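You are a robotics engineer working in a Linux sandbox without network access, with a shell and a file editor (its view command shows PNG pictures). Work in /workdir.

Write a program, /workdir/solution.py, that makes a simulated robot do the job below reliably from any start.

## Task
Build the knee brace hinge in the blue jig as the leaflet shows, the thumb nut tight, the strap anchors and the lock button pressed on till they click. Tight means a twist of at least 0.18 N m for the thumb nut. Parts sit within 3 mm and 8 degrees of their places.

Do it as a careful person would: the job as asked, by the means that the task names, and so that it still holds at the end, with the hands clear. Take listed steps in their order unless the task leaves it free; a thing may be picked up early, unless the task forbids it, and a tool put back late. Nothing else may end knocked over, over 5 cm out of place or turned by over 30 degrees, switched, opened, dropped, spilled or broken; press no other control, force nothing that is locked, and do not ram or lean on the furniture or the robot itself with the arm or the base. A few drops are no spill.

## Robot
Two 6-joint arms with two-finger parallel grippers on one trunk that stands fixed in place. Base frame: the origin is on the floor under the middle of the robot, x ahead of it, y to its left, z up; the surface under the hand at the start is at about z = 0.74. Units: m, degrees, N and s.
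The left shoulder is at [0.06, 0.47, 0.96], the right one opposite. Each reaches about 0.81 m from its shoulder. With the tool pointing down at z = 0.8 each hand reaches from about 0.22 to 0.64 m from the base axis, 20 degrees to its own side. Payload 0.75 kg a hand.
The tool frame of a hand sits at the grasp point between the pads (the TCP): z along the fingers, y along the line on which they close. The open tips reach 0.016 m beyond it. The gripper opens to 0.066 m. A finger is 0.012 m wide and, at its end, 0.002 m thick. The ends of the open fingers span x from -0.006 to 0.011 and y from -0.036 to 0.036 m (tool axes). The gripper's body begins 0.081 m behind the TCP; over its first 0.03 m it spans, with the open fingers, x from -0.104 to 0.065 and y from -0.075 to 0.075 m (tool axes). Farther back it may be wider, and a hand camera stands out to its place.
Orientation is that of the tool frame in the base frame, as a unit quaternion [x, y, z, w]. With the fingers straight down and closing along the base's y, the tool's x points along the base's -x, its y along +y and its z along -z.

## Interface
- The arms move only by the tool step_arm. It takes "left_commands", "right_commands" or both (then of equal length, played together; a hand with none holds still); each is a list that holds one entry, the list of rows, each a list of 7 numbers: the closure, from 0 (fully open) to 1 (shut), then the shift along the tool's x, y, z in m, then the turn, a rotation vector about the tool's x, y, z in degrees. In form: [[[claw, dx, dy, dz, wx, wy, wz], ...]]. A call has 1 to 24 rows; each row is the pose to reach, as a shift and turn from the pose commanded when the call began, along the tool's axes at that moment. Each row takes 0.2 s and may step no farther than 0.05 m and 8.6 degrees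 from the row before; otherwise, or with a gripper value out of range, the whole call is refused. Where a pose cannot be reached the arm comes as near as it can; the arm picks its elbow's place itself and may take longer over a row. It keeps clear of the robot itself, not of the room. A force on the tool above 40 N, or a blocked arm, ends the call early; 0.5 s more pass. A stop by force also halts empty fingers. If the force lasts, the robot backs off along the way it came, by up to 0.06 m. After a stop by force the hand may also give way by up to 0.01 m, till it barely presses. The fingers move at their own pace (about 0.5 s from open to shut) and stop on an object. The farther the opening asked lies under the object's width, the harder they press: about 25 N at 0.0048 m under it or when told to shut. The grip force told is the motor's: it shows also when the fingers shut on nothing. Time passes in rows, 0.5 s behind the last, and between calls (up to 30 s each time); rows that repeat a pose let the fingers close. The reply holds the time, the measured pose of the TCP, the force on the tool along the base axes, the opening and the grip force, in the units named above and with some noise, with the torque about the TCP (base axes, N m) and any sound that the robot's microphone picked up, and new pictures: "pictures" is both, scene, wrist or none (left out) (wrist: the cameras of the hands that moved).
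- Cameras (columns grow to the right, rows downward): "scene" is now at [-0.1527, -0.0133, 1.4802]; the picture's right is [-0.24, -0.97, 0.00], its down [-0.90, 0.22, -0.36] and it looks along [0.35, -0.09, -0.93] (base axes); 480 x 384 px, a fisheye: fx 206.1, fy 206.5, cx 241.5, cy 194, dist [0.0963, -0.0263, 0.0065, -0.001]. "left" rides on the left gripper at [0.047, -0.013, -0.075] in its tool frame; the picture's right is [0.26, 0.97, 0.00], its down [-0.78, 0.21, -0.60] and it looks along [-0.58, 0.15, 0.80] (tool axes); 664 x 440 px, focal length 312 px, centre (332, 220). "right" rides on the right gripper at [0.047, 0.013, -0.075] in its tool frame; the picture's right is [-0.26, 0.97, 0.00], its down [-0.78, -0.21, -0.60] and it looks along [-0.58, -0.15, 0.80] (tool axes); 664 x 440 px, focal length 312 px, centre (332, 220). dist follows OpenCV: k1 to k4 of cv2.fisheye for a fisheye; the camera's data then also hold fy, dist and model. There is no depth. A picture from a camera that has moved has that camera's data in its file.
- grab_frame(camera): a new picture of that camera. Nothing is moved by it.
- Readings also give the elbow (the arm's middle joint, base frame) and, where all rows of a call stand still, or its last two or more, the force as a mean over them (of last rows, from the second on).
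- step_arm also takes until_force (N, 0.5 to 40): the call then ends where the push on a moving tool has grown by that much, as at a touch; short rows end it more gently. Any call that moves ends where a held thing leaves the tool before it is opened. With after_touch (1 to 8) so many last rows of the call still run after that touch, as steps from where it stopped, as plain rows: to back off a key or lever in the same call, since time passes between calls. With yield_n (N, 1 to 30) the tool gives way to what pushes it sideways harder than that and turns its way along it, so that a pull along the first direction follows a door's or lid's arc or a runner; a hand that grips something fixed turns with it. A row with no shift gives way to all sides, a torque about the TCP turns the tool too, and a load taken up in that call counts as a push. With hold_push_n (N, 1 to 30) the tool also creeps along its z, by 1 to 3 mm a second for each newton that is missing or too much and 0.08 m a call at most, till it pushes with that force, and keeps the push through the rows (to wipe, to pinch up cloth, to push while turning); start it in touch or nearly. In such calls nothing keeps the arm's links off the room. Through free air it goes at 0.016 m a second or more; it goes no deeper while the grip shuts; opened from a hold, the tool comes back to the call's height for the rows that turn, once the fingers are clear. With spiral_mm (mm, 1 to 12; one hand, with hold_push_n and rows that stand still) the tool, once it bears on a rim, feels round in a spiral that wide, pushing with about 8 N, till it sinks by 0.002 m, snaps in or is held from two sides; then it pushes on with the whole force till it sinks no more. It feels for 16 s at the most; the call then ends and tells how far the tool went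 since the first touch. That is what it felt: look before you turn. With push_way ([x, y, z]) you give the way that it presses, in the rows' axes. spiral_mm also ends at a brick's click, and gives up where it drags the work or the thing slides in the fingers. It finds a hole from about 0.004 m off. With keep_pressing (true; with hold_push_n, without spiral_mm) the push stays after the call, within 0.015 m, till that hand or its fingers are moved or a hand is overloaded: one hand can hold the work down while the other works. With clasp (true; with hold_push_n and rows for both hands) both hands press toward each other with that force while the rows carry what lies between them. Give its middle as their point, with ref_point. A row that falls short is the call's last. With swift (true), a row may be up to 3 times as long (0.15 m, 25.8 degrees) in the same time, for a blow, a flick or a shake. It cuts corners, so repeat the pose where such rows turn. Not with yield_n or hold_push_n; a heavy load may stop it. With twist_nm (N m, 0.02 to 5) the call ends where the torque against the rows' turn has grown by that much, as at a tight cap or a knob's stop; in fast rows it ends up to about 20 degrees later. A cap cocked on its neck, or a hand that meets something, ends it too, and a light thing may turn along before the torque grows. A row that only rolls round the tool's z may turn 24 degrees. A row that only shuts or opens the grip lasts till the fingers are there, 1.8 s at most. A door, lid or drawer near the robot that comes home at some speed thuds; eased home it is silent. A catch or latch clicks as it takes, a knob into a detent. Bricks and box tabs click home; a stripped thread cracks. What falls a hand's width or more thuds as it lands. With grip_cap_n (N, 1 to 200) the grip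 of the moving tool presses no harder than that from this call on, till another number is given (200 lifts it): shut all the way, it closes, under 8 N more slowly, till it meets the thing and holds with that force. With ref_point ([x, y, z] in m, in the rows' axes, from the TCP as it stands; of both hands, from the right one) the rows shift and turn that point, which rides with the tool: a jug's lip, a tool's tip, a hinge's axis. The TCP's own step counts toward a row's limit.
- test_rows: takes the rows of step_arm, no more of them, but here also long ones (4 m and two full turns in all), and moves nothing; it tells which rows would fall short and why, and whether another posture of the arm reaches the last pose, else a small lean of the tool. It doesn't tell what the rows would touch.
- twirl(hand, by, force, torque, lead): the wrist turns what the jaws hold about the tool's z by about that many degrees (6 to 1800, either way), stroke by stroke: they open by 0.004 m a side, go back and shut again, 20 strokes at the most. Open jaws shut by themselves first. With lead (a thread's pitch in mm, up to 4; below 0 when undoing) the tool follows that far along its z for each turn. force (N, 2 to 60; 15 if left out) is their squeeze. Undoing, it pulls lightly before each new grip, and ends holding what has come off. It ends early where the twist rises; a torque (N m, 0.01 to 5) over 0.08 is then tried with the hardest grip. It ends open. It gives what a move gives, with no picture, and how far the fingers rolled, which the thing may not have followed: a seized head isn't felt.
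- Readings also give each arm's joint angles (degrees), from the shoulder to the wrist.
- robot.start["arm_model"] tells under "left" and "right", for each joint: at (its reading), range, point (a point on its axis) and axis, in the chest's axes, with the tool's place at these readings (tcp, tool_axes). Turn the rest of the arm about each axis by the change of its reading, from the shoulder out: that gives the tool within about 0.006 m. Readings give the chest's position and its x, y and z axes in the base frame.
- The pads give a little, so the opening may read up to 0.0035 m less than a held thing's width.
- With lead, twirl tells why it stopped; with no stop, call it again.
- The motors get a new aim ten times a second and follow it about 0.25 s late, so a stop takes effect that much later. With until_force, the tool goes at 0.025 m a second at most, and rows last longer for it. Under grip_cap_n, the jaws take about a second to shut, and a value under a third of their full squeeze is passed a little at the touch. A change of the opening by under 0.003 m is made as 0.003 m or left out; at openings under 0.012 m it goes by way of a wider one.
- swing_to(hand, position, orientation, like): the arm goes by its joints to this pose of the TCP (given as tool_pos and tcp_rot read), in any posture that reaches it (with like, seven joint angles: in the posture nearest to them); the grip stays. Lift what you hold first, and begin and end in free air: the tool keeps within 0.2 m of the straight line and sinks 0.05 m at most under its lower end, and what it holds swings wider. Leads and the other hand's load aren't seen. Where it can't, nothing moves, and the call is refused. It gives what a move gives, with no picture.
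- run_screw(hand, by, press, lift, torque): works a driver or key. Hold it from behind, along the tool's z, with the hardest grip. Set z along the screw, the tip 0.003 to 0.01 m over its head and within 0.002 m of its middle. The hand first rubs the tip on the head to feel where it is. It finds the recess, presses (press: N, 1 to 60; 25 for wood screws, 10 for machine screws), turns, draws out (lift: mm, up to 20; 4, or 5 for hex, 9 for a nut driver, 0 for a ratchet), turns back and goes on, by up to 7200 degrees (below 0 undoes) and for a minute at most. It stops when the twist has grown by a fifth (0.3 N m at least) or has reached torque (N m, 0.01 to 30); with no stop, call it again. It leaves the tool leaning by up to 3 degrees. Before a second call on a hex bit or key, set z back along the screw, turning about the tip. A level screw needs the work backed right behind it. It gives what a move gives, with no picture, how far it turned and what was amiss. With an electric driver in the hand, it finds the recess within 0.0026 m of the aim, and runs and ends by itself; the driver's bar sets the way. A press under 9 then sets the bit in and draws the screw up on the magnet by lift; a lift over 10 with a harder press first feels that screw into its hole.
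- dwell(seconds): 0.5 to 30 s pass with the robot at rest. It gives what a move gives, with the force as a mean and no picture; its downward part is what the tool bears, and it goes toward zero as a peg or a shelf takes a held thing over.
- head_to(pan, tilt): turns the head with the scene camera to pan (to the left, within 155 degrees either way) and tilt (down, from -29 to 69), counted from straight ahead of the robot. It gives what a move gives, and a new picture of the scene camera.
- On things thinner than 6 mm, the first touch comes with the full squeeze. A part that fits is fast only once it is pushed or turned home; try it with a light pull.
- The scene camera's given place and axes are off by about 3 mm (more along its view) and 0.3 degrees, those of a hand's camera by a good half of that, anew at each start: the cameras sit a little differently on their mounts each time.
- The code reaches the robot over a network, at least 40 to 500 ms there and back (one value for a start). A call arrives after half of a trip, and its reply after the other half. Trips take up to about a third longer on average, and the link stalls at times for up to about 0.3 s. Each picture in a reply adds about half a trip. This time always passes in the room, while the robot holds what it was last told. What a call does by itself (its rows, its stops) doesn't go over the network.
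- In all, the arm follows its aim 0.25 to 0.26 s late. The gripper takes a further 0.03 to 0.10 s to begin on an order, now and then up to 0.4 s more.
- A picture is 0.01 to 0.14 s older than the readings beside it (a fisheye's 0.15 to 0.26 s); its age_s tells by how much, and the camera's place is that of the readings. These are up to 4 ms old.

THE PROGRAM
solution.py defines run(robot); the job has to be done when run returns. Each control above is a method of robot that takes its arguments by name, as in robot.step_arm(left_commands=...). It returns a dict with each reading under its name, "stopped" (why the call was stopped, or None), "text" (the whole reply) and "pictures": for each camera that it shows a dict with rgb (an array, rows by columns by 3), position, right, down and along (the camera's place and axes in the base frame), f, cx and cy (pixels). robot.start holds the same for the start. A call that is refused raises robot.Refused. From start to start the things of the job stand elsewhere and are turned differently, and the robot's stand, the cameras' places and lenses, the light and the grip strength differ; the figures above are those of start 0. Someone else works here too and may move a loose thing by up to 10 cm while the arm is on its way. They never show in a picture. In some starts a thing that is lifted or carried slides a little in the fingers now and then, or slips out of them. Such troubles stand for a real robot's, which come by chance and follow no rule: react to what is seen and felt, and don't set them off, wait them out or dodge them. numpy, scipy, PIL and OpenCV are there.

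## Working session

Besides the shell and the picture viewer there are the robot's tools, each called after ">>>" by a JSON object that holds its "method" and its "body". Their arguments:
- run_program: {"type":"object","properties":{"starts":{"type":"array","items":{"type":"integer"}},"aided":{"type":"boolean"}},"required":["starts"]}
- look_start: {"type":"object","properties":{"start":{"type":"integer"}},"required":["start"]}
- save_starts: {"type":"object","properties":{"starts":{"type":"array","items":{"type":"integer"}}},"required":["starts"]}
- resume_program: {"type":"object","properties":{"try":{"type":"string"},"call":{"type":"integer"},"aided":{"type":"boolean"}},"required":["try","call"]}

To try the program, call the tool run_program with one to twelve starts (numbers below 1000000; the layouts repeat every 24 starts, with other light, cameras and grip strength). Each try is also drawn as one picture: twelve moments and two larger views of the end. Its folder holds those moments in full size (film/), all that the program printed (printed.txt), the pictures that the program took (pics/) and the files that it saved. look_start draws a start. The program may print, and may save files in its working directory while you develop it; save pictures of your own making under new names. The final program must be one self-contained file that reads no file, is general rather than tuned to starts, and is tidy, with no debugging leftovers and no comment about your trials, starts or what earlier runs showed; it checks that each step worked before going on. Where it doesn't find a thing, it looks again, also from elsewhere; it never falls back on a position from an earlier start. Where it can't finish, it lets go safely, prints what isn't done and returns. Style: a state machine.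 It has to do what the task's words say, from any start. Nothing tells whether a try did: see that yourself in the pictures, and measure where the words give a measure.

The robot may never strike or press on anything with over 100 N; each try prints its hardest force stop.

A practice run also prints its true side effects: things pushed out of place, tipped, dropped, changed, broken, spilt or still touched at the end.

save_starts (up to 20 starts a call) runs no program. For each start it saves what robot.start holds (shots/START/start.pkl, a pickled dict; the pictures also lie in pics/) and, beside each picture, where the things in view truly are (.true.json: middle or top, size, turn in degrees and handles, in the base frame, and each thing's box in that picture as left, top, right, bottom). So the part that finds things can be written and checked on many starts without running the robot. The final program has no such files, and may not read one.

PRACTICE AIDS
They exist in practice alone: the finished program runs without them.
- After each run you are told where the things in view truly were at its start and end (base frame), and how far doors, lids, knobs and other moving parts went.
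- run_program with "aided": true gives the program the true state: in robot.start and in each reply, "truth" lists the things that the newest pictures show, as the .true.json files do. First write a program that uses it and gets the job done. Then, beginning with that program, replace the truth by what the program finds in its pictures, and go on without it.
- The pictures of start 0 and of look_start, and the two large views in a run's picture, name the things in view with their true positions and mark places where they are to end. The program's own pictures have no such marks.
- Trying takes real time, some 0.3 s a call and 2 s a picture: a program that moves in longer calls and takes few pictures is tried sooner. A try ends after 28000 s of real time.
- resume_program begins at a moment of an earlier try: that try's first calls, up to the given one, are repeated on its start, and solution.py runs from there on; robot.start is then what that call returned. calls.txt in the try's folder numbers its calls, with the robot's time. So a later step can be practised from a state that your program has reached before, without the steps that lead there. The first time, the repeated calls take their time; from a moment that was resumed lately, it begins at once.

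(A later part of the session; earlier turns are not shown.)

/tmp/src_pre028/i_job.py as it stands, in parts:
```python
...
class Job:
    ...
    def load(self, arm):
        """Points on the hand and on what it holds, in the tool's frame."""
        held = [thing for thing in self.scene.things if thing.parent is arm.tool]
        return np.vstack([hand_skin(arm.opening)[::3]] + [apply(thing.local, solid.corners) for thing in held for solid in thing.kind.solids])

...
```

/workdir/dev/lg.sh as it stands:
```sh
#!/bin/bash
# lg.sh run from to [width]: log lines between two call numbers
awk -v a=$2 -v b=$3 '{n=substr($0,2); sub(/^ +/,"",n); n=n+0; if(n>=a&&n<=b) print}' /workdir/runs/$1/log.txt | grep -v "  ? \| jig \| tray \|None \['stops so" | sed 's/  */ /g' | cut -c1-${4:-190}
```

View /tmp/a.png

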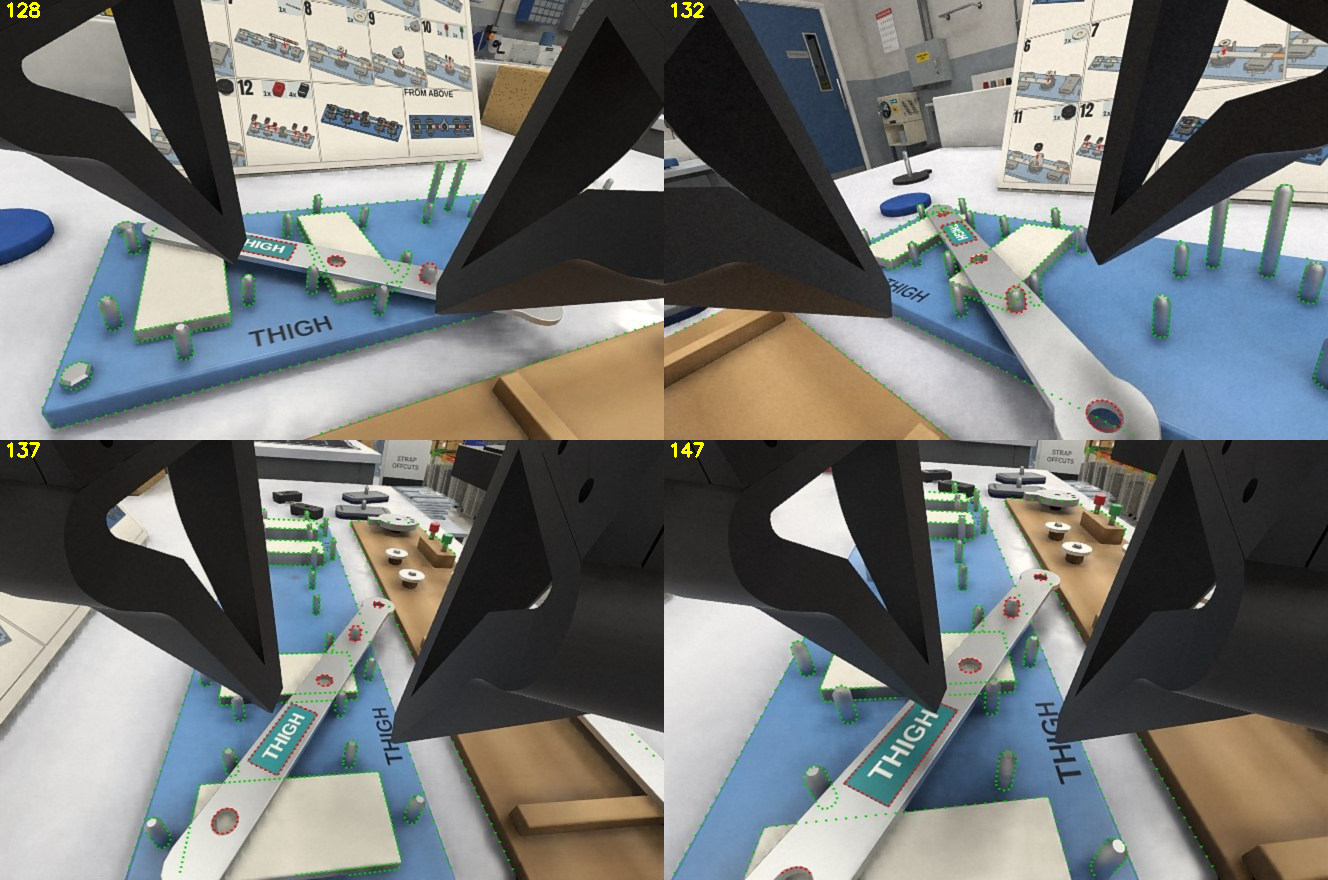

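```bash
cd /workdir; g(){ dev/lg.sh 028_start$1 $2 $3 ${4:-150} | grep -vE 'glide|heal|hover|sink|score|== (pick|recover)' | sed 's/ cpu.*//; s/d \[[^]]*\] s [0-9]* //' ; }; echo S3; g 3 76 188 | grep -E 'plan|opening|\+ |grasp|RESULT|drag|DROP' | head -14; echo S0; g 0 25 103 | grep -E 'plan|opening|\+ |grasp|RESULT|drag|DROP'; echo S5; g 5 77 136 | awk '!s[substr($0,index($0,"]"))]++' | head -30; grep -E '^\[( 7[7-9]| [89][0-9]|1[0-3][0-9]) .*\? ' runs/028_start5/log.txt | cut -c1-120 | head -20
```

```text
S3
[ 76 137.7] DROP thigh bar row 7 at [0.595 0.142 0.834]
[ 86 167.0] + thigh bar [0.557 0.033 0.763] 1 leans True 55 | seen [556.7 33.4 763. ] true [0.549, 0.132] foot 0.749 y
[ 92 182.7] plan thigh bar left cost 6.7 tilt 7 drop 0.0 relay True width 22 skew -10
[106 210.2] grasp: miss [-0.5 0.1 11. ] [ 1.1 -0.1 -0.3] F [-2. -3. 3.] open 38.8
[107 211.5] opening 0.0 of 22
[109 214.6] plan thigh bar left cost 6.7 tilt 7 drop 0.0 relay True width 22 skew -10
[126 237.3] grasp: miss [-0.8 0.6 9. ] [-0.2 -0. -0. ] F [-1. -7. 5.] open 39.1
[127 238.7] opening 0.0 of 22
[129 241.8] plan thigh bar left cost 7.4 tilt 7 drop 0.0 relay True width 22 skew -10
[155 277.4] grasp: miss [ 2. -1.2 8. ] [ 0.1 -0.1 0. ] F [-1. -6. 4.] open 39.4
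[156 278.7] opening 0.0 of 22
[158 281.9] plan thigh bar left cost 7.3 tilt 7 drop 0.0 relay True width 22 skew -10
[160 284.7] plan thigh bar left cost 6.7 tilt 7 drop 0.0 relay True width 22 skew -10
[171 302.6] grasp: miss [-0.2 0.8 11. ] [ 2.3 0.1 -0.7] F [-2. -2. 4.] open 38.8
S0
[ 25 46.1] DROP thigh bar row 6 at [0.579 0.134 0.828]
[ 29 53.8] + thigh bar [0.507 0.034 0.74 ] -2 leans False 0 | seen [507.4 33.7 739.2] true [0.511, 0.138] foot 0.74
[ 29 53.8] == drag step 0
[ 29 53.8] drag left [ -4. -83. 0.] cost -1.9 tilt 31
[ 39 83.2] dragged: miss [6. 2.1 1.4] [ 0.2 -1.7 -0.2] F [0. 0. 1.] open 0.0
[ 43 91.1] == drag step 0
[ 43 91.1] drag left [-15. 1. 0.] cost -2.2 tilt 15
[ 51 116.7] dragged: miss [ 2.5 0.8 -3.6] [-0.1 -0.3 -0. ] F [ 5. 0. -1.] open 0.0
[ 54 121.1] == drag step 0
[ 54 121.1] drag left [-15. 1. 0.] cost -2.2 tilt 15
[ 64 148.4] dragged: miss [ 2.7 -0.5 -3.6] [-0.5 -0.3 -0.3] F [ 5. -1. -1.] open 0.0
[ 67 152.9] == drag step 0
[ 67 152.9] drag left [-15. 1. 0.] cost -2.2 tilt 15
[ 76 179.5] dragged: miss [ 3.3 -3.2 -2.2] [-0.2 -0.2 -0.1] F [ 5. -0. -2.] open 0.0
[ 79 184.0] == drag step 0
[ 79 184.0] drag left [-15. 1. 0.] cost -2.2 tilt 15
[ 88 209.8] dragged: miss [4. 1.8 0.1] [ 0.2 -1.3 -0.2] F [4. 1. 0.] open 0.0
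[ 91 214.1] plan thigh bar left cost 38.2 tilt 19 drop 0.0 relay False width 22 skew 0
[101 227.3] grasp: miss [ 0.4 1. -0.5] [-0.1 -0.2 0.5] F [-4. -4. 4.] open 28.6
[102 228.5] opening 21.0 of 22
[103 230.2] RESULT ok thigh bar tries 7
S5
[ 77 155.5] DROP thigh bar row 5 at [0.564 0.134 0.826]
[ 79 158.7] == search step 0
[ 81 164.0] left thigh bar 0.03 n5 | seen [468. 34.3 757.8] true [0.515, 0.142] foot 0.731 yaw -92.0 tilt 177
[ 81 164.0] TRUE long thigh bar [0.515, 0.142, 0.744] yaw -92.0 tilt 177
[ 84 174.2] right thigh bar 0.07 n7 | seen [475.3 43. 757.8] true [0.515, 0.142] foot 0.731 yaw -92.0 tilt 177
[ 87 184.9] left thigh bar 0.07 n10 | seen [471.6 51.7 757.8] true [0.515, 0.142] foot 0.731 yaw -92.0 tilt 177
[ 90 195.3] right thigh bar 0.00 n0 | seen [470.8 47.4 757.8] true [0.515, 0.142] foot 0.731 yaw -92.0 tilt 177
[ 93 205.5] left thigh bar 0.00 n0 | seen [466. 40.9 757.9] true [0.515, 0.142] foot 0.731 yaw -92.0 tilt 177
[ 95 209.6] left thigh bar 0.00 n0 | seen [470.8 47.4 757.8] true [0.515, 0.142] foot 0.731 yaw -92.0 tilt 177
[105 228.8] left thigh bar 0.64 n9 | seen [472.9 45.8 757.8] true [0.515, 0.142] foot 0.731 yaw -92.0 tilt 177
[113 245.1] left thigh bar 0.18 n13 | seen [475.1 50.6 757.8] true [0.515, 0.142] foot 0.731 yaw -92.0 tilt 177
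[133 286.0] left thigh bar 0.05 n7 | seen [473.3 49.4 757.8] true [0.515, 0.142] foot 0.731 yaw -92.0 tilt 177
[136 294.2] == give_up step 0
[136 294.2] RESULT FAIL thigh bar tries 1
[136 294.2] == advance step 0
[136 294.2] == choose step 0
[136 294.2] plan plate right cost 8.6 tilt 47 drop 0.0 relay False width 58 skew 0
```

```bash
cd /workdir; g(){ awk -v a=$2 -v b=$3 '{n=substr($0,2,3)+0} n>=a && n<=b' runs/028_start$1/log.txt | grep -vE ' (jig|tray) [01]\.|glide|heal|hover|sink|== (pick|recover)| 0\.[0-4][0-9] n' | sed 's/  */ /g; s/ cpu.*//; s/d \[[^]]*\] s [0-9]* //' | awk '!/TRUE/ || !s[substr($0,index($0,"]"))]++' | cut -c1-${4:-150}; }; echo S6 bar; g 6 29 74 | head -24; echo S10 calf;  g 10 281 347 | head -24; echo S8 washer; g 8 29 72 | head -30
```

```text
S6 bar
[ 29 63.3] ! step_arm None ['heard: thud']
[ 29 63.3] DROP thigh bar row 7 at [0.587 0.131 0.833]
[ 31 66.5] == search step 0
[ 33 71.9] ? thigh bar [ 0.791 -0.171 0.74 ] yaw -3 leans False support 0.65 n11 room True
[ 33 71.9] score 0.41 plain 1.00
[ 33 71.9] + thigh bar [ 0.793 -0.171 0.74 ] -3 leans False 0 d [-1.2 0.4 1. -0.4 0. -0.6] s 0
[ 33 71.9] TRUE long thigh bar [0.488, 0.136, 0.744] yaw -95.0 tilt 176
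[ 33 71.9] == choose step 0
[ 33 71.9] == drag step 0
[ 33 71.9] == search step 0
[ 74 165.0] == give_up step 0
[ 74 165.0] RESULT FAIL thigh bar tries 2
[ 74 165.0] == advance step 0
[ 74 165.0] == choose step 0
[ 74 165.0] plan washer left cost 4.4 tilt 43 drop 0.0 relay False width 26 skew 0
S10 calf
[281 528.5] DROP calf bar row 10 at [ 0.582 -0.076 0.821]
[283 531.4] == search step 0
[285 536.6] ? calf bar [0.548 0.104 0.767] yaw 2 leans True support 0.94 n58 room True
[285 536.6] score 0.40 plain 0.45
[285 536.6] TRUE short calf bar [0.415, 0.167, 0.76] yaw -96.0 tilt 0
[288 546.3] ? calf bar [0.563 0.084 0.749] yaw -2 leans True support 0.66 n69 room False
[291 556.5] ? calf bar [0.564 0.105 0.752] yaw 2 leans False support 0.56 n51 room False
[291 556.5] ? calf bar [0.551 0.101 0.763] yaw -0 leans True support 0.96 n79 room True
[291 556.5] score 0.36 plain 0.60
[294 566.6] ? calf bar [0.553 0.083 0.752] yaw 1 leans False support 0.53 n39 room False
[297 576.6] ? calf bar [0.557 0.114 0.752] yaw 1 leans False support 0.52 n57 room False
[300 586.8] ? calf bar [0.555 0.066 0.757] yaw -4 leans True support 0.52 n62 room True
[330 650.9] TRUE short calf bar [0.55, 0.01, 0.77] yaw -90.0 tilt 25
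[347 685.6] == give_up step 0
[347 685.6] RESULT FAIL calf bar tries 1
[347 685.6] == advance step 0
S8 washer
[ 29 62.7] DROP washer row 4 at [0.551 0.009 0.825]
[ 31 65.7] == search step 0
[ 33 68.3] ? washer [0.468 0.039 0.762] yaw 1 leans False support 0.55 n10 room True
[ 33 68.3] TRUE nylon washer [0.472, -0.032, 0.759] yaw -90.0 tilt 0; nylon washer [0.415, -0.031, 0.759] yaw -90.0 tilt 0; nylon washer [0.489, -0.07
[ 36 78.4] right washer 0.77 n27 | seen [482.3 -71.9 757.9] true [0.489, -0.074] foot 0.748 yaw -82.0 tilt 0
[ 36 78.4] == choose step 0
[ 36 78.4] plan washer left cost 5.2 tilt 43 drop 0.0 relay False width 26 skew 0
[ 39 89.5] == search step 0
[ 42 99.7] right washer 0.75 n12 | seen [480.5 -75. 757.6] true [0.489, -0.074] foot 0.748 yaw -82.0 tilt 0
[ 42 99.7] == choose step 0
[ 42 99.7] plan washer right cost 5.8 tilt 43 drop 0.0 relay False width 26 skew 0
[ 45 107.1] == search step 0
[ 48 114.4] right washer 0.79 n13 | seen [480.6 -75. 757.5] true [0.489, -0.074] foot 0.748 yaw -82.0 tilt 0
[ 48 114.4] == choose step 0
[ 48 114.4] plan washer right cost 5.8 tilt 43 drop 0.0 relay False width 26 skew 0
[ 51 121.8] == search step 0
[ 54 129.0] right washer 0.89 n15 | seen [480.5 -75.2 757.5] true [0.489, -0.074] foot 0.748 yaw -82.0 tilt 0
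[ 54 129.0] == choose step 0
[ 54 129.0] plan washer right cost 5.8 tilt 43 drop 0.0 relay False width 26 skew 0
[ 57 136.4] == search step 0
[ 60 143.7] right washer 0.89 n15 | seen [480.5 -75.2 757.5] true [0.489, -0.074] foot 0.748 yaw -82.0 tilt 0
[ 60 143.7] == choose step 0
[ 60 143.7] plan washer right cost 5.8 tilt 43 drop 0.0 relay False width 26 skew 0
[ 63 151.1] == search step 0
[ 66 158.3] right washer 0.86 n15 | seen [480.5 -75.2 757.5] true [0.489, -0.074] foot 0.748 yaw -82.0 tilt 0
[ 66 158.3] == choose step 0
[ 66 158.3] plan washer right cost 5.8 tilt 43 drop 0.0 relay False width 26 skew 0
[ 69 165.7] == search step 0
[ 72 172.9] right washer 0.88 n14 | seen [480.6 -75.1 757.5] true [0.489, -0.074] foot 0.748 yaw -82.0 tilt 0
[ 72 172.9] == choose step 0
```

```bash
cd /workdir; cat > dev/g.sh <<'EOF'
#!/bin/bash
# g.sh run from to [width]: terse log
awk -v a=$2 -v b=$3 '{n=substr($0,2); sub(/^ +/,"",n); n=n+0} n>=a && n<=b' /workdir/runs/$1/log.txt | grep -vE ' (jig|tray) [01]\.|glide|heal|hover|sink|== (pick|recover|choose|advance)| 0\.[0-3][0-9] n|stops so' | sed 's/  */ /g; s/ cpu.*//; s/d \[[^]]*\] s [0-9]* *//; s/^\[ *\([0-9]*\) [0-9.]*\]/\1/' | awk '!/TRUE/ || !s[substr($0,index($0," "))]++' | cut -c1-${4:-150}
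EOF
chmod +x dev/g.sh; echo S6 plate; dev/g.sh 028_start6 129 211 | head -24; echo S11 plate; dev/g.sh 028_start11 187 253 | head -14; echo S10 nut; dev/g.sh 028_start10 165 272 | head -24
```

```text
S6 plate
129 DROP plate row 8 at [ 0.486 -0.096 0.809]
131 == search step 0
134 TRUE angle plate [0.454, -0.139, 0.752] yaw -87.0 tilt 0
137 ? plate [ 0.45 -0.142 0.747] yaw 2 leans False support 0.92 n56 room True
137 ? plate [ 0.45 -0.142 0.747] yaw 3 leans True support 0.91 n49 room True
137 score 0.51 plain 0.62
143 ? plate [ 0.461 -0.369 0.752] yaw 178 leans False support 0.57 n12 room True
143 ? plate [ 0.461 -0.368 0.751] yaw 180 leans True support 0.63 n11 room True
143 score 0.73 plain 1.00
143 + plate [ 0.461 -0.37 0.751] 179 leans True 3 
147 right plate 0.78 n14 
147 plan plate right cost 27.0 tilt 15 drop 0.0 relay True width 58 skew 0
150 right plate 0.65 n21 
152 right plate 0.64 n15 
166 grasp: miss [-0.4 -0.6 0.5] [-0.1 0.2 -0.7] F [ 3. -3. 3.] open 63.5
167 opening 52.1 of 58
169 == drag step 0
169 == search step 0
211 == give_up step 0
211 RESULT FAIL plate tries 3
211 plan red pin left cost 5.0 tilt 43 drop 0.0 relay False width 12 skew 0
S11 plate
187 DROP plate row 8 at [0.571 0.052 0.822]
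189 == search step 0
191 TRUE angle plate [0.509, -0.066, 0.755] yaw -93.0 tilt 4
218 ? plate [0.475 0.489 0.74 ] yaw 168 leans False support 0.68 n12 room False
253 == give_up step 0
253 RESULT FAIL plate tries 1
253 plan cuff left cost 3.4 tilt 11 drop 0.0 relay False width 50 skew 0
S10 nut
165 DROP nut row 8 at [ 0.639 -0.151 0.79 ]
167 == search step 0
169 TRUE thumb nut [0.699, -0.311, 0.783] yaw -103.0 tilt 0
181 ? nut [0.741 0.326 0.745] yaw 1 leans False support 0.62 n8 room True
181 ? nut [0.742 0.326 0.744] yaw 1 leans True support 0.58 n8 room True
181 score 0.48 plain 0.34
185 ? nut [0.619 0.406 0.751] yaw 28 leans True support 0.52 n10 room True
189 ? nut [0.747 0.329 0.74 ] yaw 26 leans False support 0.54 n9 room False
189 ? nut [0.75 0.323 0.746] yaw 25 leans True support 0.58 n12 room True
193 ? nut [0.739 0.321 0.74 ] yaw 28 leans False support 0.52 n6 room False
199 TRUE 
201 ? nut [0.618 0.417 0.755] yaw 0 leans False support 0.54 n9 room True
201 ? nut [0.635 0.415 0.74 ] yaw 24 leans False support 0.52 n9 room False
205 ? nut [0.739 0.327 0.749] yaw -1 leans True support 0.67 n14 room True
205 score 0.79 plain 0.93
205 ? nut [0.739 0.319 0.745] yaw -1 leans False support 0.55 n14 room True
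205 ? nut [0.741 0.318 0.742] yaw 2 leans True support 0.61 n18 room True
205 score 0.46 plain 0.97
205 + nut [0.736 0.329 0.751] -1 leans True 9 
207 left nut 0.49 n21 
209 left nut 0.63 n17 
209 plan nut left cost 4.6 tilt 43 drop 0.0 relay False width 35 skew 0
211 left nut 0.56 n20 
213 left nut 0.56 n30 
```

```bash
cd /workdir; echo S3 button; dev/g.sh 028_start3 262 370 | head -24; echo S4 button; dev/g.sh 028_start4 258 478 | grep -v 'score\|  ? ' | head -40; echo S0 anchor; dev/g.sh 028_start0 190 241 | head -8;  echo S1 anchor; dev/g.sh 028_start1 337 396 | head -12; echo S8 cuff; dev/g.sh 028_start8 196 251 | head -10
```

```text
S3 button
262 DROP button row 4 at [0.439 0.017 0.772]
264 == search step 0
266 TRUE lock button [0.433, 0.004, 0.759] yaw -27.0 tilt 50
272 left button 0.41 n18 | seen [433.1 10.9 747.2] true [0.433, 0.004] foot 0.746 yaw -27.0 tilt 50
275 right button 0.56 n24 | seen [439.1 10.5 747.3] true [0.433, 0.004] foot 0.746 yaw -27.0 tilt 50
275 ? button [0.439 0.011 0.747] yaw 63 leans False support 0.56 n24 room True
281 right button 0.55 n28 | seen [438.9 10. 747.2] true [0.433, 0.004] foot 0.746 yaw -27.0 tilt 50
284 left button 0.43 n23 | seen [433.8 10.4 747.3] true [0.433, 0.004] foot 0.746 yaw -27.0 tilt 50
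287 right button 0.66 n33 | seen [438.6 10.8 747.3] true [0.433, 0.004] foot 0.746 yaw -27.0 tilt 50
287 plan button left cost 5.3 tilt 35 drop 0.0 relay False width 22 skew 0
291 == search step 0
296 right button 0.43 n18 | seen [440.2 10. 747.3] true [0.433, 0.004] foot 0.746 yaw -27.0 tilt 50
302 right button 0.63 n26 | seen [438.3 10.3 747.2] true [0.433, 0.004] foot 0.746 yaw -27.0 tilt 50
302 ? button [0.438 0.01 0.747] yaw 62 leans False support 0.65 n27 room True
302 score 0.91 plain 1.00
302 + button [0.438 0.01 0.748] 62 leans False 0 | seen [438.3 9.9 747.8] true [0.433, 0.004] foot 0.746 yaw -27.0 tilt 50
302 plan button left cost 5.3 tilt 35 drop 0.0 relay False width 22 skew 0
306 == search step 0
308 left button 0.40 n17 | seen [432. 10. 747.2] true [0.433, 0.004] foot 0.746 yaw -27.0 tilt 50
308 left button 0.40 n17 | seen [431.8 10.2 747.5] true [0.433, 0.004] foot 0.746 yaw -27.0 tilt 50
314 left button 0.41 n18 | seen [432.2 10.5 747.2] true [0.433, 0.004] foot 0.746 yaw -27.0 tilt 50
314 left button 0.41 n18 | seen [432. 10.6 747.5] true [0.433, 0.004] foot 0.746 yaw -27.0 tilt 50
317 right button 0.56 n23 | seen [438.3 10.2 747.2] true [0.433, 0.004] foot 0.746 yaw -27.0 tilt 50
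317 right button 0.58 n24 | seen [438.3 10.1 747.5] true [0.433, 0.004] foot 0.746 yaw -27.0 tilt 50
S4 button
258 == place step 0
258 RESULT ok pad tries 2
261 left pad 0.98 n80 | seen [670.7 320.6 764.4] true [0.672, 0.314] foot 0.763 yaw -88.0 tilt 2
263 left pad 0.75 n67 | seen [695.6 330.9 748.9] true [0.697, 0.324] foot 0.748 yaw -89.0 tilt 1
269 left pad 0.82 n49 | seen [697.8 331.5 740.6] true [0.699, 0.325] foot 0.74 yaw -89.0 tilt 1
269 entered 0 at 0.6 tilt 1.0: miss [0.3 0. 0.6] [-0.1 -1.1 -0.1] F [-4. 3. 2.] open 47.4
271 plan button right cost 1.4 tilt 15 drop 0.0 relay True width 22 skew 0
273 right button 0.97 n58 | seen [ 599.9 -292.9 739.6] true [0.596, -0.299] foot 0.74 yaw -89.0 tilt 0
275 right button 0.98 n87 | seen [ 600.6 -292.8 739. ] true [0.596, -0.299] foot 0.74 yaw -89.0 tilt 0
280 grasp: miss [0.9 0.3 0.4] [ 0.3 0.1 -0.1] F [-3. -1. -0.] open 33.7
281 opening 20.9 of 22
282 == set_down step 0
284 right button 0.97 n78 | seen [415.2 -12.1 773.4] true [0.413, -0.017] foot 0.775 yaw -16.0 tilt 1
286 right button 0.94 n75 | seen [422.4 19.9 763.6] true [0.421, 0.015] foot 0.765 yaw -16.0 tilt 1
289 right button 0.97 n78 | seen [421.1 18.1 763.7] true [0.419, 0.013] foot 0.765 yaw -16.0 tilt 0
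304 right button 0.97 n78 | seen [421.2 17.8 763.6] true [0.419, 0.013] foot 0.765 yaw -16.0 tilt 1
304 entered 0 at 16.4 tilt 0.7: miss [ 4.2 0.7 16.4] [ 0.1 -0.7 -0.2] F [-2. 2. 4.] open 20.9
307 right button 0.90 n71 | seen [411.8 -14.6 773.7] true [0.41, -0.02] foot 0.775 yaw -16.0 tilt 1
309 right button 0.95 n77 | seen [419.3 16.5 763.4] true [0.417, 0.011] foot 0.765 yaw -16.0 tilt 0
322 right button 0.96 n77 | seen [418.9 15.7 764.2] true [0.417, 0.011] foot 0.765 yaw -16.0 tilt 1
342 right button 0.94 n74 | seen [418.5 16.6 762.2] true [0.417, 0.011] foot 0.763 yaw -16.0 tilt 1
342 entered 0 at 14.9 tilt 0.2: miss [ 3. 3. 14.9] [ 0.1 -0.2 -0.1] F [-1. 1. 3.] open 20.9
345 right button 0.93 n73 | seen [410.9 -15.1 780.6] true [0.409, -0.02] foot 0.782 yaw -16.0 tilt 1
347 right button 0.94 n74 | seen [420.5 19.8 762.1] true [0.419, 0.014] foot 0.763 yaw -16.0 tilt 0
360 right button 0.90 n73 | seen [421. 21.7 765.2] true [0.419, 0.016] foot 0.766 yaw -16.0 tilt 0
375 right button 0.95 n74 | seen [419.6 19.3 759.1] true [0.418, 0.014] foot 0.76 yaw -16.0 tilt 0
375 entered 0 at 11.8 tilt 0.9: miss [ 4.4 2.6 11.8] [ 0.1 -0.9 0.2] F [1. 0. 5.] open 20.9
410 plan button left cost 5.3 tilt 35 drop 0.0 relay False width 22 skew 0
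414 == search step 0
416 left button 0.46 n20 | seen [407.7 18.7 747.2] true [0.405, 0.016] foot 0.748 yaw -18.0 tilt 90
416 ? button [0.408 0.019 0.747] yaw 74 leans False support 0.51 n22 room True
416 TRUE lock button [0.405, 0.016, 0.759] yaw -18.0 tilt 90
422 left button 0.59 n26 | seen [407.8 19.7 747.2] true [0.405, 0.016] foot 0.748 yaw -18.0 tilt 90
422 ? button [0.408 0.02 0.747] yaw 74 leans False support 0.59 n26 room True
434 left button 0.57 n32 | seen [408.5 19.5 747.3] true [0.405, 0.016] foot 0.748 yaw -18.0 tilt 90
434 ? button [0.408 0.02 0.747] yaw 74 leans False support 0.57 n32 room True
434 ? button [0.407 0.02 0.75 ] yaw 74 leans True support 0.58 n33 room True
441 TRUE 
478 == give_up step 0
478 RESULT FAIL button tries 2
S0 anchor
190 plan anchor left cost 3.7 tilt 23 drop 0.0 relay False width 28 skew 0
192 == search step 0
194 TRUE strap anchor [0.507, 0.387, 0.747] yaw -78.0 tilt 0; strap anchor [0.579, 0.451, 0.747] yaw -55.0 tilt 0; strap anchor [0.675, -0.339, 0.747]
212 TRUE strap anchor [0.507, 0.387, 0.747] yaw -78.0 tilt 0; strap anchor [0.579, 0.451, 0.747] yaw -55.0 tilt 0
241 TRUE 
241 == give_up step 0
241 RESULT FAIL anchor tries 1
241 plan hub left cost 6.5 tilt 43 drop 0.0 relay False width 8 skew 0
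S1 anchor
337 DROP anchor row 7 at [0.565 0.136 0.8 ]
339 == search step 0
341 TRUE 
344 ? anchor [0.594 0.293 0.74 ] yaw 1 leans False support 0.68 n12 room True
344 score 0.74 plain 0.86
344 + anchor [0.593 0.291 0.74 ] 2 leans False 0 | seen [594.3 292.7 739.3] true [0.586, 0.272] foot 0.74 yaw -92.0 tilt 90
344 TRUE strap anchor [0.586, 0.272, 0.754] yaw -92.0 tilt 90; strap anchor [0.471, 0.408, 0.747] yaw -85.0 tilt 0; strap anchor [0.526, -0.258, 0.747
344 plan anchor left cost 3.5 tilt 23 drop 0.0 relay False width 28 skew 0
347 == search step 0
349 TRUE strap anchor [0.586, 0.272, 0.754] yaw -92.0 tilt 90; strap anchor [0.471, 0.408, 0.747] yaw -85.0 tilt 0; strap anchor [0.526, -0.258, 0.747
357 ? anchor [0.725 0.436 0.746] yaw 60 leans True support 0.50 n11 room True
365 ? anchor [0.603 0.261 0.74 ] yaw -1 leans False support 0.53 n19 room True
S8 cuff
196 left anchor 0.99 n156 | seen [560.2 344.9 740.4] true [0.568, 0.341] foot 0.74 yaw -98.0 tilt 1
196 entered 0 at 0.5 tilt 0.2: miss [1.4 0.2 0.5] [-0. -0.2 -0.1] F [-1. 1. 2.] open 26.6
198 plan cuff left cost 5.8 tilt 23 drop 0.0 relay False width 50 skew 0
201 == search step 0
204 TRUE padded cuff [0.444, 0.296, 0.753] yaw -88.0 tilt 0; padded cuff [0.411, 0.415, 0.753] yaw -73.0 tilt 0; padded cuff [0.406, -0.309, 0.753] ya
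251 == give_up step 0
251 RESULT FAIL cuff tries 1
251 plan plate right cost 9.5 tilt 47 drop 0.0 relay False width 58 skew 0
```

```bash
cd /workdir; grep -n 'class Pattern' -A75 src/c_vision.py; grep -n 'def \|^class ' src/a_geometry.py src/c_vision.py src/e_belief.py | cut -c1-120; grep -n 'JOINT_LOW' src/d_arm_model.py
```

```text
248:class Pattern:
249-    """Points on a thing's top with their colours, and points just beside it, all from the centre of its main colour."""
250-
251-    def __init__(self, solids):
252-        solids = [solid for solid in solids if solid.colour not in ("alu", "hole")]
253-        corners = np.vstack([solid.corners for solid in solids])
254-        cell = max(0.7 * MM, np.ptp(corners, axis=0).max() / 250)
255-        origin = corners[:, :2].min(0) - 14 * cell
256-        owner = np.zeros((np.ptp(corners[:, :2], axis=0) / cell + 29).astype(int)[::-1], np.uint8)
257-        solids = sorted(solids, key=lambda solid: solid.corners[:, 2].max())
258-        for k, solid in enumerate(solids):
259-            fill_hull(owner, (solid.corners[:, :2] - origin) / cell, k + 1)
260-        tops = np.array([0] + [solid.corners[:, 2].max() for solid in solids])
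261-        colours = np.array([0] + [COLOUR_INDEX[solid.colour] for solid in solids])
262-
263-        def some(mask, count):
264-            cells = np.argwhere(mask)
265-            cells = cells[np.random.default_rng(0).permutation(len(cells))[:count]]
266-            return cells[:, ::-1] * cell + origin, owner[tuple(cells.T)]
267-
268-        inner, which = some((owner > 0) & (grown(owner, 2) == 255 - grown(255 - owner, 2)), 70)
269-        self.colours = colours[which]
270-        self.main = np.bincount(self.colours).argmax()
271-        self.centre = next(solid for solid in solids if COLOUR_INDEX[solid.colour] == self.main).corners.mean(0) * [1, 1, 0]
272-        self.inner = np.c_[inner, tops[which]] - self.centre
273-        beside = some((grown(owner, 8) > 0) & (grown(owner, 4) == 0), 40)[0]
274-        self.beside = [np.c_[beside, np.full(len(beside), z)] - self.centre for z in (0, np.median(self.inner[:, 2]))]
275-
276-
277-def spot(shot, camera, hidden, pattern, places, yaws):
278-    """Of upright poses at these places and yaws, the best-looking ones that lie apart, as (score, pose)."""
279-    view = inverse(camera)
280-
281-    def sample(points, colour):
282-        pixels = shot.project(points)
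283-        index = np.clip(pixels / 2, 0, np.array(hidden.shape[::-1]) - 1).astype(int)
284-        unseen = hidden[index[..., 1], index[..., 0]] | ~shot.inside(pixels, 1) | (points[..., 2] < 0.02)
285-        return np.where(unseen, 0.25, shot.likeness(colour)[index[..., 1], index[..., 0]])
286-
287-    centres = apply(view, places)
288-    probes = pattern.inner[pattern.colours == pattern.main][:12] @ view[:3, :3].T
289-    likely = sample(centres[:, None] + probes, pattern.main).mean(1) > 0.33
290-    places, centres = places[likely], centres[likely]
291-    scores = np.zeros((len(places), len(yaws)))
292-    for k, yaw in enumerate(yaws):
293-        axes = (view[:3, :3] @ rot_z(yaw)).T
294-        for colour in np.unique(pattern.colours):
295-            scores[:, k] += sample(centres[:, None] + pattern.inner[pattern.colours == colour] @ axes, colour).sum(1)
296-        spill = np.minimum(*[sample(centres[:, None] + points @ axes, pattern.main) for points in pattern.beside])
297-        scores[:, k] = scores[:, k] / len(pattern.inner) - spill.mean(1)
298-    found = []
299-    while len(found) < 5 and scores.size and scores.max() > 0.3:
300-        at, k = np.unravel_index(scores.argmax(), scores.shape)
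301-        found.append((scores[at, k], pose(places[at], rot_z(yaws[k]))))
302-        scores[np.linalg.norm(places - places[at], axis=1) < 0.022] = 0
303-    return found
304-
305-
306-def find_board(picture, board, tint):
307-    """The pose of the bluish (tint 1) or brownish (-1) oblong board in the head's picture, or None."""
308-    cell, white = 0.003, table_white(picture["rgb"])
309-    low, high = board.corners.min(0), board.corners.max(0)
310-    size = (np.rint((high - low)[1::-1] / cell / 2).astype(int) * 2 + 1)
311-    lens = np.array([[picture["f"], 0, picture["cx"] - 0.5], [0, picture["fy"], picture["cy"] - 0.5], [0, 0, 1]])
312-    cells = np.dstack(np.meshgrid(np.arange(-90, 91), np.arange(-170, 171), [0], indexing="ij")) * cell
313-    best = (0.35, None)
314-    for yaw in np.arange(-20, 20.5, 1) * DEG:
315-        places = apply(pose([0.55, 0, TABLE_Z + 0.7 * high[2]], rot_z(yaw)), cells)
316-        seen = apply(inverse(picture_pose(picture)), places)
317-        pixels = cv2.fisheye.distortPoints(seen[..., :2] / seen[..., 2:], lens, np.array(picture["dist"], float))
318-        colours = cv2.remap(picture["rgb"], pixels.astype(np.float32), None, cv2.INTER_LINEAR) / white
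319-        tinted = np.clip(tint * (colours[..., 2] - colours[..., 0]) / 0.25 - 0.2, 0, 1)
320-        inner, outer = (cv2.boxFilter(tinted, -1, tuple(s.tolist()), normalize=False) for s in (size, size + 12))
321-        score = (inner - 1.5 * (outer - inner)) / size.prod()
322-        if score.max() > best[0]:
323-            centre = places[np.unravel_index(score.argmax(), score.shape)] - rot_z(yaw) @ (low + high) / 2
src/a_geometry.py:20:def turn(vector):
src/a_geometry.py:24:def turn_vector(matrix):
src/a_geometry.py:28:def rot_y(angle):
src/a_geometry.py:32:def rot_z(angle):
src/a_geometry.py:36:def pose(position=(0, 0, 0), rotation=None):
src/a_geometry.py:44:def yawed(angle):
src/a_geometry.py:48:def inverse(t):
src/a_geometry.py:52:def apply(t, points):
src/a_geometry.py:56:def nudge(t, step):
src/a_geometry.py:61:def gap(a, b):
src/a_geometry.py:66:def shifted(t, shift):
src/a_geometry.py:70:def raised(t, height):
src/a_geometry.py:74:def swivelled(t, centre, angle):
src/a_geometry.py:79:def heading_of(tool):
src/a_geometry.py:83:def backed(tool, up, back=0.0):
src/a_geometry.py:88:def yaw_of(t):
src/a_geometry.py:92:def tilt_of(t):
src/a_geometry.py:96:def wrap(angle, period=2 * np.pi):
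src/a_geometry.py:100:def norm(vector):
src/a_geometry.py:104:def spread(shift, tilt, yaw=None, height=None):
src/a_geometry.py:111:def lever(arm):
src/a_geometry.py:118:def both_halves(rotation):
src/a_geometry.py:125:class Solid:
src/a_geometry.py:128:    def __init__(self, corners, colour, seen=True):
src/a_geometry.py:136:    def skin(self, spacing):
src/a_geometry.py:147:def ring(radius, x=0.0, y=0.0, sides=None, phase=0.0):
src/a_geometry.py:153:def oblong(length, width, x=0.0, y=0.0, round_=0.0):
src/a_geometry.py:167:def stack(colour, *levels, seen=True):
src/a_geometry.py:172:def prism(colour, outline, low, high, seen=True):
src/a_geometry.py:176:def mark(colour, outline, z, layer=1):
src/a_geometry.py:180:def peg(x, y, radius, low, high, tip, point):
src/a_geometry.py:186:def fill_hull(image, pixels, value):
src/a_geometry.py:191:def grown(image, cells):
src/c_vision.py:5:def table_white(rgb):
src/c_vision.py:15:class Shot:
src/c_vision.py:18:    def __init__(self, picture, white):
src/c_vision.py:26:    def project(self, points):
src/c_vision.py:29:    def rays(self, pixels):
src/c_vision.py:32:    def inside(self, pixels, margin=4):
src/c_vision.py:35:    def colours(self, pixels):
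src/c_vision.py:38:    def likeness(self, colour):
src/c_vision.py:46:    def slope_at(self, pixels):
src/c_vision.py:54:def contrast_table():
src/c_vision.py:73:class Sketch:
src/c_vision.py:76:    def __init__(self, shot, things):
src/c_vision.py:94:    def cast(self, pixels):
src/c_vision.py:112:    def edges(self, spacing=4.0):
src/c_vision.py:152:def unlike(colours, index):
src/c_vision.py:158:def find_edges(shot, edges, pixels, reach):
src/c_vision.py:181:def best_shift(shot, edges, pixels, reach):
src/c_vision.py:192:def pixel_slopes(shot, points):
src/c_vision.py:205:def fit_thing(shot, solids, start, prior, others, carried=()):
src/c_vision.py:248:class Pattern:
src/c_vision.py:251:    def __init__(self, solids):
src/c_vision.py:263:        def some(mask, count):
src/c_vision.py:277:def spot(shot, camera, hidden, pattern, places, yaws):
src/c_vision.py:281:    def sample(points, colour):
src/c_vision.py:306:def find_board(picture, board, tint):
src/c_vision.py:328:def picture_pose(picture):
src/e_belief.py:5:class Belief:
src/e_belief.py:8:    def __init__(self):
src/e_belief.py:12:    def enrol(self, member, cov):
src/e_belief.py:19:    def restart(self, rows, cov):
src/e_belief.py:24:    def relation(self, frame, thing):
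src/e_belief.py:30:    def expect(self, frame, thing):
src/e_belief.py:34:    def surprise(self, camera, thing, fit):
src/e_belief.py:41:    def absorb(self, camera, thing, fit):
src/e_belief.py:54:class Frame:
src/e_belief.py:57:    def __init__(self, belief, parent, local, cov):
src/e_belief.py:61:    def outer(self):
src/e_belief.py:64:    def world(self):
src/e_belief.py:67:    def slopes(self, point):
src/e_belief.py:72:    def correct(self, step):
src/e_belief.py:75:    def loosen(self, cov):
src/e_belief.py:79:class Thing(Frame):
src/e_belief.py:82:    def __init__(self, belief, name, parent, local, cov, play):
src/e_belief.py:87:    def put(self, parent, local, cov, play):
src/e_belief.py:92:    def hand_over(self, parent):
src/e_belief.py:100:class Tool:
src/e_belief.py:109:    def __init__(self, belief, hand, q):
src/e_belief.py:117:    def model(self, q):
src/e_belief.py:124:    def joints(self, tool):
src/e_belief.py:132:    def world(self):
src/e_belief.py:136:    def slopes(self, point):
src/e_belief.py:141:    def correct(self, step):
src/e_belief.py:145:    def follow(self, q):
src/e_belief.py:150:    def forget(self, keep):
7:JOINT_LOW = np.array([-170, -85, 19, -140, 15, -165])
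```

```bash
cd /workdir; for s in 0 1 2 5 6 11; do grep 'TRUE.*pin' runs/028_start$s/log.txt | tail -1 | cut -c1-160; done; sed -n '/^class Solid/,/^def prism/p' src/a_geometry.py; sed -n '/^class Frame/,$p' src/e_belief.py | head -90
```

```text
[361  684.0] TRUE green stop pin [0.439, -0.033, 0.753] yaw -100.0 tilt 83
[223  412.2] TRUE green stop pin [0.39, -0.049, 0.753] yaw -124.0 tilt 83
[382  720.3] TRUE green stop pin [0.511, 0.013, 0.745] yaw 129.0 tilt 83
[290  675.3] TRUE green stop pin [0.46, -0.053, 0.753] yaw -59.0 tilt 83
[288  695.2] TRUE red stop pin [0.516, 0.042, 0.745] yaw -2.0 tilt 83
[312  653.6] TRUE green stop pin [0.409, -0.041, 0.766] yaw -91.0 tilt 0
class Solid:
    """A convex piece of a thing. Corners are given in mm."""

    def __init__(self, corners, colour, seen=True):
        self.corners = np.asarray(corners, float) * MM
        self.colour = colour
        self.seen = seen
        hull = ConvexHull(self.corners)
        self.planes = hull.equations[np.unique(hull.equations.round(5), axis=0, return_index=True)[1]]
        self.triangles = self.corners[hull.simplices]

    def skin(self, spacing):
        """Points all over its surface."""
        points = []
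        for triangle in self.triangles:
            count = int(np.linalg.norm(triangle - np.roll(triangle, 1, 0), axis=1).max() / spacing * 1.5) + 1
            shares = np.array([(i, j, count - i - j) for i in range(count + 1) for j in range(count + 1 - i)]) / count
            points.append(shares @ triangle)
        points = np.vstack(points)
        return np.vstack([self.corners, points[np.unique(np.rint(points / spacing), axis=0, return_index=True)[1]]])


def ring(radius, x=0.0, y=0.0, sides=None, phase=0.0):
    sides = sides or (12 if radius < 3 else 20 if radius < 8 else 44)
    angles = (np.arange(sides) + phase) * 2 * np.pi / sides
    return np.c_[x + radius * np.cos(angles), y + radius * np.sin(angles)]


def oblong(length, width, x=0.0, y=0.0, round_=0.0):
    """Outline that is length long along x, with points along long sides so that it can be cut at the camera."""
    a, b = length / 2 - round_, width / 2 - round_
    if round_:
        arc = np.linspace(0, np.pi / 2, 6)
        quarter = np.c_[a + round_ * np.cos(arc), b + round_ * np.sin(arc)]
    else:
        quarter = np.array([[a, b]])
    along_x = [[u, width / 2] for u in np.arange(0, a - 5, 20)] if length > 70 else []
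    along_y = [[length / 2, v] for v in np.arange(0, b - 5, 20)] if width > 70 else []
    quarter = np.vstack([quarter, *along_x, *along_y])
    return np.vstack([quarter * s for s in ((1, 1), (1, -1), (-1, 1), (-1, -1))]) + [x, y]


def stack(colour, *levels, seen=True):
    """The solid spanned by outlines at heights."""
    return Solid(np.vstack([np.c_[line, np.full(len(line), z)] for line, z in levels]), colour, seen)


def prism(colour, outline, low, high, seen=True):
class Frame:
    """A pose that rides with a parent, or stands in the base frame."""

    def __init__(self, belief, parent, local, cov):
        self.belief, self.parent, self.local = belief, parent, local
        self.rows = belief.enrol(self, cov)

    def outer(self):
        return self.parent.world() if self.parent else np.eye(4)

    def world(self):
        return self.outer() @ self.local

    def slopes(self, point):
        result = self.parent.slopes(point) if self.parent else np.zeros((6, len(self.belief.cov)))
        result[:, self.rows] = lever(point - self.world()[:3, 3]) @ both_halves(self.outer()[:3, :3])
        return result

    def correct(self, step):
        self.local = nudge(self.local, step)

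    def loosen(self, cov):
        self.belief.cov[self.rows, self.rows] += cov


class Thing(Frame):
    """play is the covariance of how it may have moved unseen."""

    def __init__(self, belief, name, parent, local, cov, play):
        super().__init__(belief, parent, local, cov)
        self.name, self.kind, self.play = name, KINDS[name], play
        self.lost = False

    def put(self, parent, local, cov, play):
        self.parent, self.local, self.play, self.lost = parent, local, play, False
        self.kind = KINDS[self.name]
        self.belief.restart(self.rows, cov)

    def hand_over(self, parent):
        """From now on it rides with another parent."""
        self.local, slopes = self.belief.relation(parent, self)
        self.parent = parent
        self.belief.cov[self.rows] = slopes @ self.belief.cov
        self.belief.cov[:, self.rows] = self.belief.cov @ slopes.T


class Tool:
    """The true pose of a hand, from the joint angles that go with its reading.

    The errors are: each joint's zero, the give of four joints under the arm's weight, the place of the arm's base,
    that of the hand on the wrist, and a rest that is forgotten as the hand moves on.
    """

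    REST = spread(0.5 * MM, 0.14 * DEG)

    def __init__(self, belief, hand, q):
        self.belief, self.hand, self.q = belief, hand, q
        sizes = np.r_[np.array([0.7, 1.0, 1.5, 2.5, 2.0, 2.0]) * DEG, np.array([0.05, 0.1, 0.5, 0.5]) * DEG,
                      [1 * MM] * 3, [0.15 * DEG] * 3, [1 * MM] * 3, [0.4 * DEG] * 3, np.sqrt(np.diag(self.REST))]
        self.errors = np.zeros(len(sizes))
        self.rows = belief.enrol(self, np.diag(sizes ** 2))
        self.cached = None

    def model(self, q):
        """The true pose at these joint angles, and how a step of it follows from the errors."""
        tool, joints = forward(self.hand, q + self.errors[:6])
        load = (weight_torques(self.hand, q) - [0, 8.5, 3.8, 0, 0, 0])[1:5]
        slopes = np.c_[joints, joints[:, 1:5] * load, lever(tool[:3, 3] - shoulder(self.hand)), both_halves(tool[:3, :3]), np.eye(6)]
        return nudge(tool, slopes[:, 6:] @ self.errors[6:]), slopes

    def joints(self, tool):
        """The joint angles that would be read with the hand truly at this pose."""
        aim = tool
        for _ in range(3):
            q = joints_for(self.hand, aim) - self.errors[:6]
            aim = nudge(tool, -self.model(q)[1][:, 6:] @ self.errors[6:])
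        return q

    def world(self):
        self.cached = self.cached or self.model(self.q)
        return self.cached[0]

    def slopes(self, point):
        result = np.zeros((6, len(self.belief.cov)))
        result[:, self.rows] = lever(point - self.world()[:3, 3]) @ self.cached[1]
        return result

    def correct(self, step):
        self.errors = self.errors + step
        self.cached = None
```

```bash
cd /workdir; python3 - <<'EOF'
import cv2,numpy as np,glob
a=[cv2.imread(f'/workdir/runs/028_start11/ov/{n}.jpg') for n in (191,194,197,200)]
a=[x for x in a if x is not None][:2]
b=[cv2.imread(f) for f in sorted(glob.glob('/workdir/runs/028_start10/ov/*.jpg')) if 169<=int(f[-7:-4])<=174][:2]
cv2.imwrite('/tmp/a.png',np.vstack([np.hstack(a),np.hstack(b)]))
EOF
grep -h 'thumb nut' runs/028_start10/log.txt | tail -3 | cut -c1-140; python3 - <<'EOF'
import pickle
C=pickle.load(open('/workdir/runs/028_start10/calls.pkl','rb')); last=None
for n,name,kw,rep in C:
    T=rep.get('truth'); T=T.get('things',T) if isinstance(T,dict) else T
    for t in T or []:
        if 'nut' in t['name'] and n>160 and t['centre']!=last: print(n,name,t['centre'],t['tilt']); last=t['centre']
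    if 163<n<170: print(n,name,[l for l in rep['text'].split('\n') if 'heard' in l])
EOF
sed -n 79,100p src/a_geometry.py; sed -n 1,12p src/d_arm_model.py; grep -n 'def leaning' -A4 src/*.py
```

```text
[193  363.2] TRUE thumb nut [0.699, -0.311, 0.783] yaw -103.0 tilt 0
[195  366.7] TRUE thumb nut [0.699, -0.311, 0.783] yaw -103.0 tilt 0
[197  370.1] TRUE thumb nut [0.699, -0.311, 0.783] yaw -103.0 tilt 0
161 step_arm [0.699, -0.312, 0.752] 0
162 step_arm [0.699, -0.311, 0.782] 0
163 step_arm [0.699, -0.311, 0.783] 0
164 step_arm []
165 step_arm []
166 step_arm []
167 step_arm []
168 step_arm []
169 grab_frame []
def heading_of(tool):
    return np.arctan2(-tool[1, 0], -tool[0, 0])


def backed(tool, up, back=0.0):
    """A hand's pose, raised and drawn back from where it is heading."""
    return shifted(tool, rot_z(heading_of(tool)) @ [-back, 0, up])


def yaw_of(t):
    return np.arctan2(t[1, 0] - t[0, 1], t[0, 0] + t[1, 1])


def tilt_of(t):
    return np.arccos(np.clip(t[2, 2], -1, 1))


def wrap(angle, period=2 * np.pi):
    return (angle + period / 2) % period - period / 2


def norm(vector):


# ---------------------------------------------------------------- the arms' geometry

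UPPER_ARM, FOREARM, HAND, FULL_OPENING = 0.3059, 0.3, 0.2, 0.066
# The joint angles that plans keep within. The wrist stays bent one way: the arm can't follow a path through straight.
JOINT_LOW = np.array([-170, -85, 19, -140, 15, -165])
JOINT_HIGH = np.array([170, 81.7, 160, 140, 120, 165])
JOINT_ZERO = np.array([0, 11.31, -11.31, 0, 0, 0]) * DEG


def shoulder(hand):
src/d_arm_model.py:57:def leaning(heading, tilt):
src/d_arm_model.py-58-    """The tool's orientation with the fingers leaning toward heading by tilt, and closing level."""
src/d_arm_model.py-59-    return rot_z(heading) @ rot_y(-tilt) @ np.diag([-1.0, 1.0, -1.0])
src/d_arm_model.py-60-
src/d_arm_model.py-61-
```

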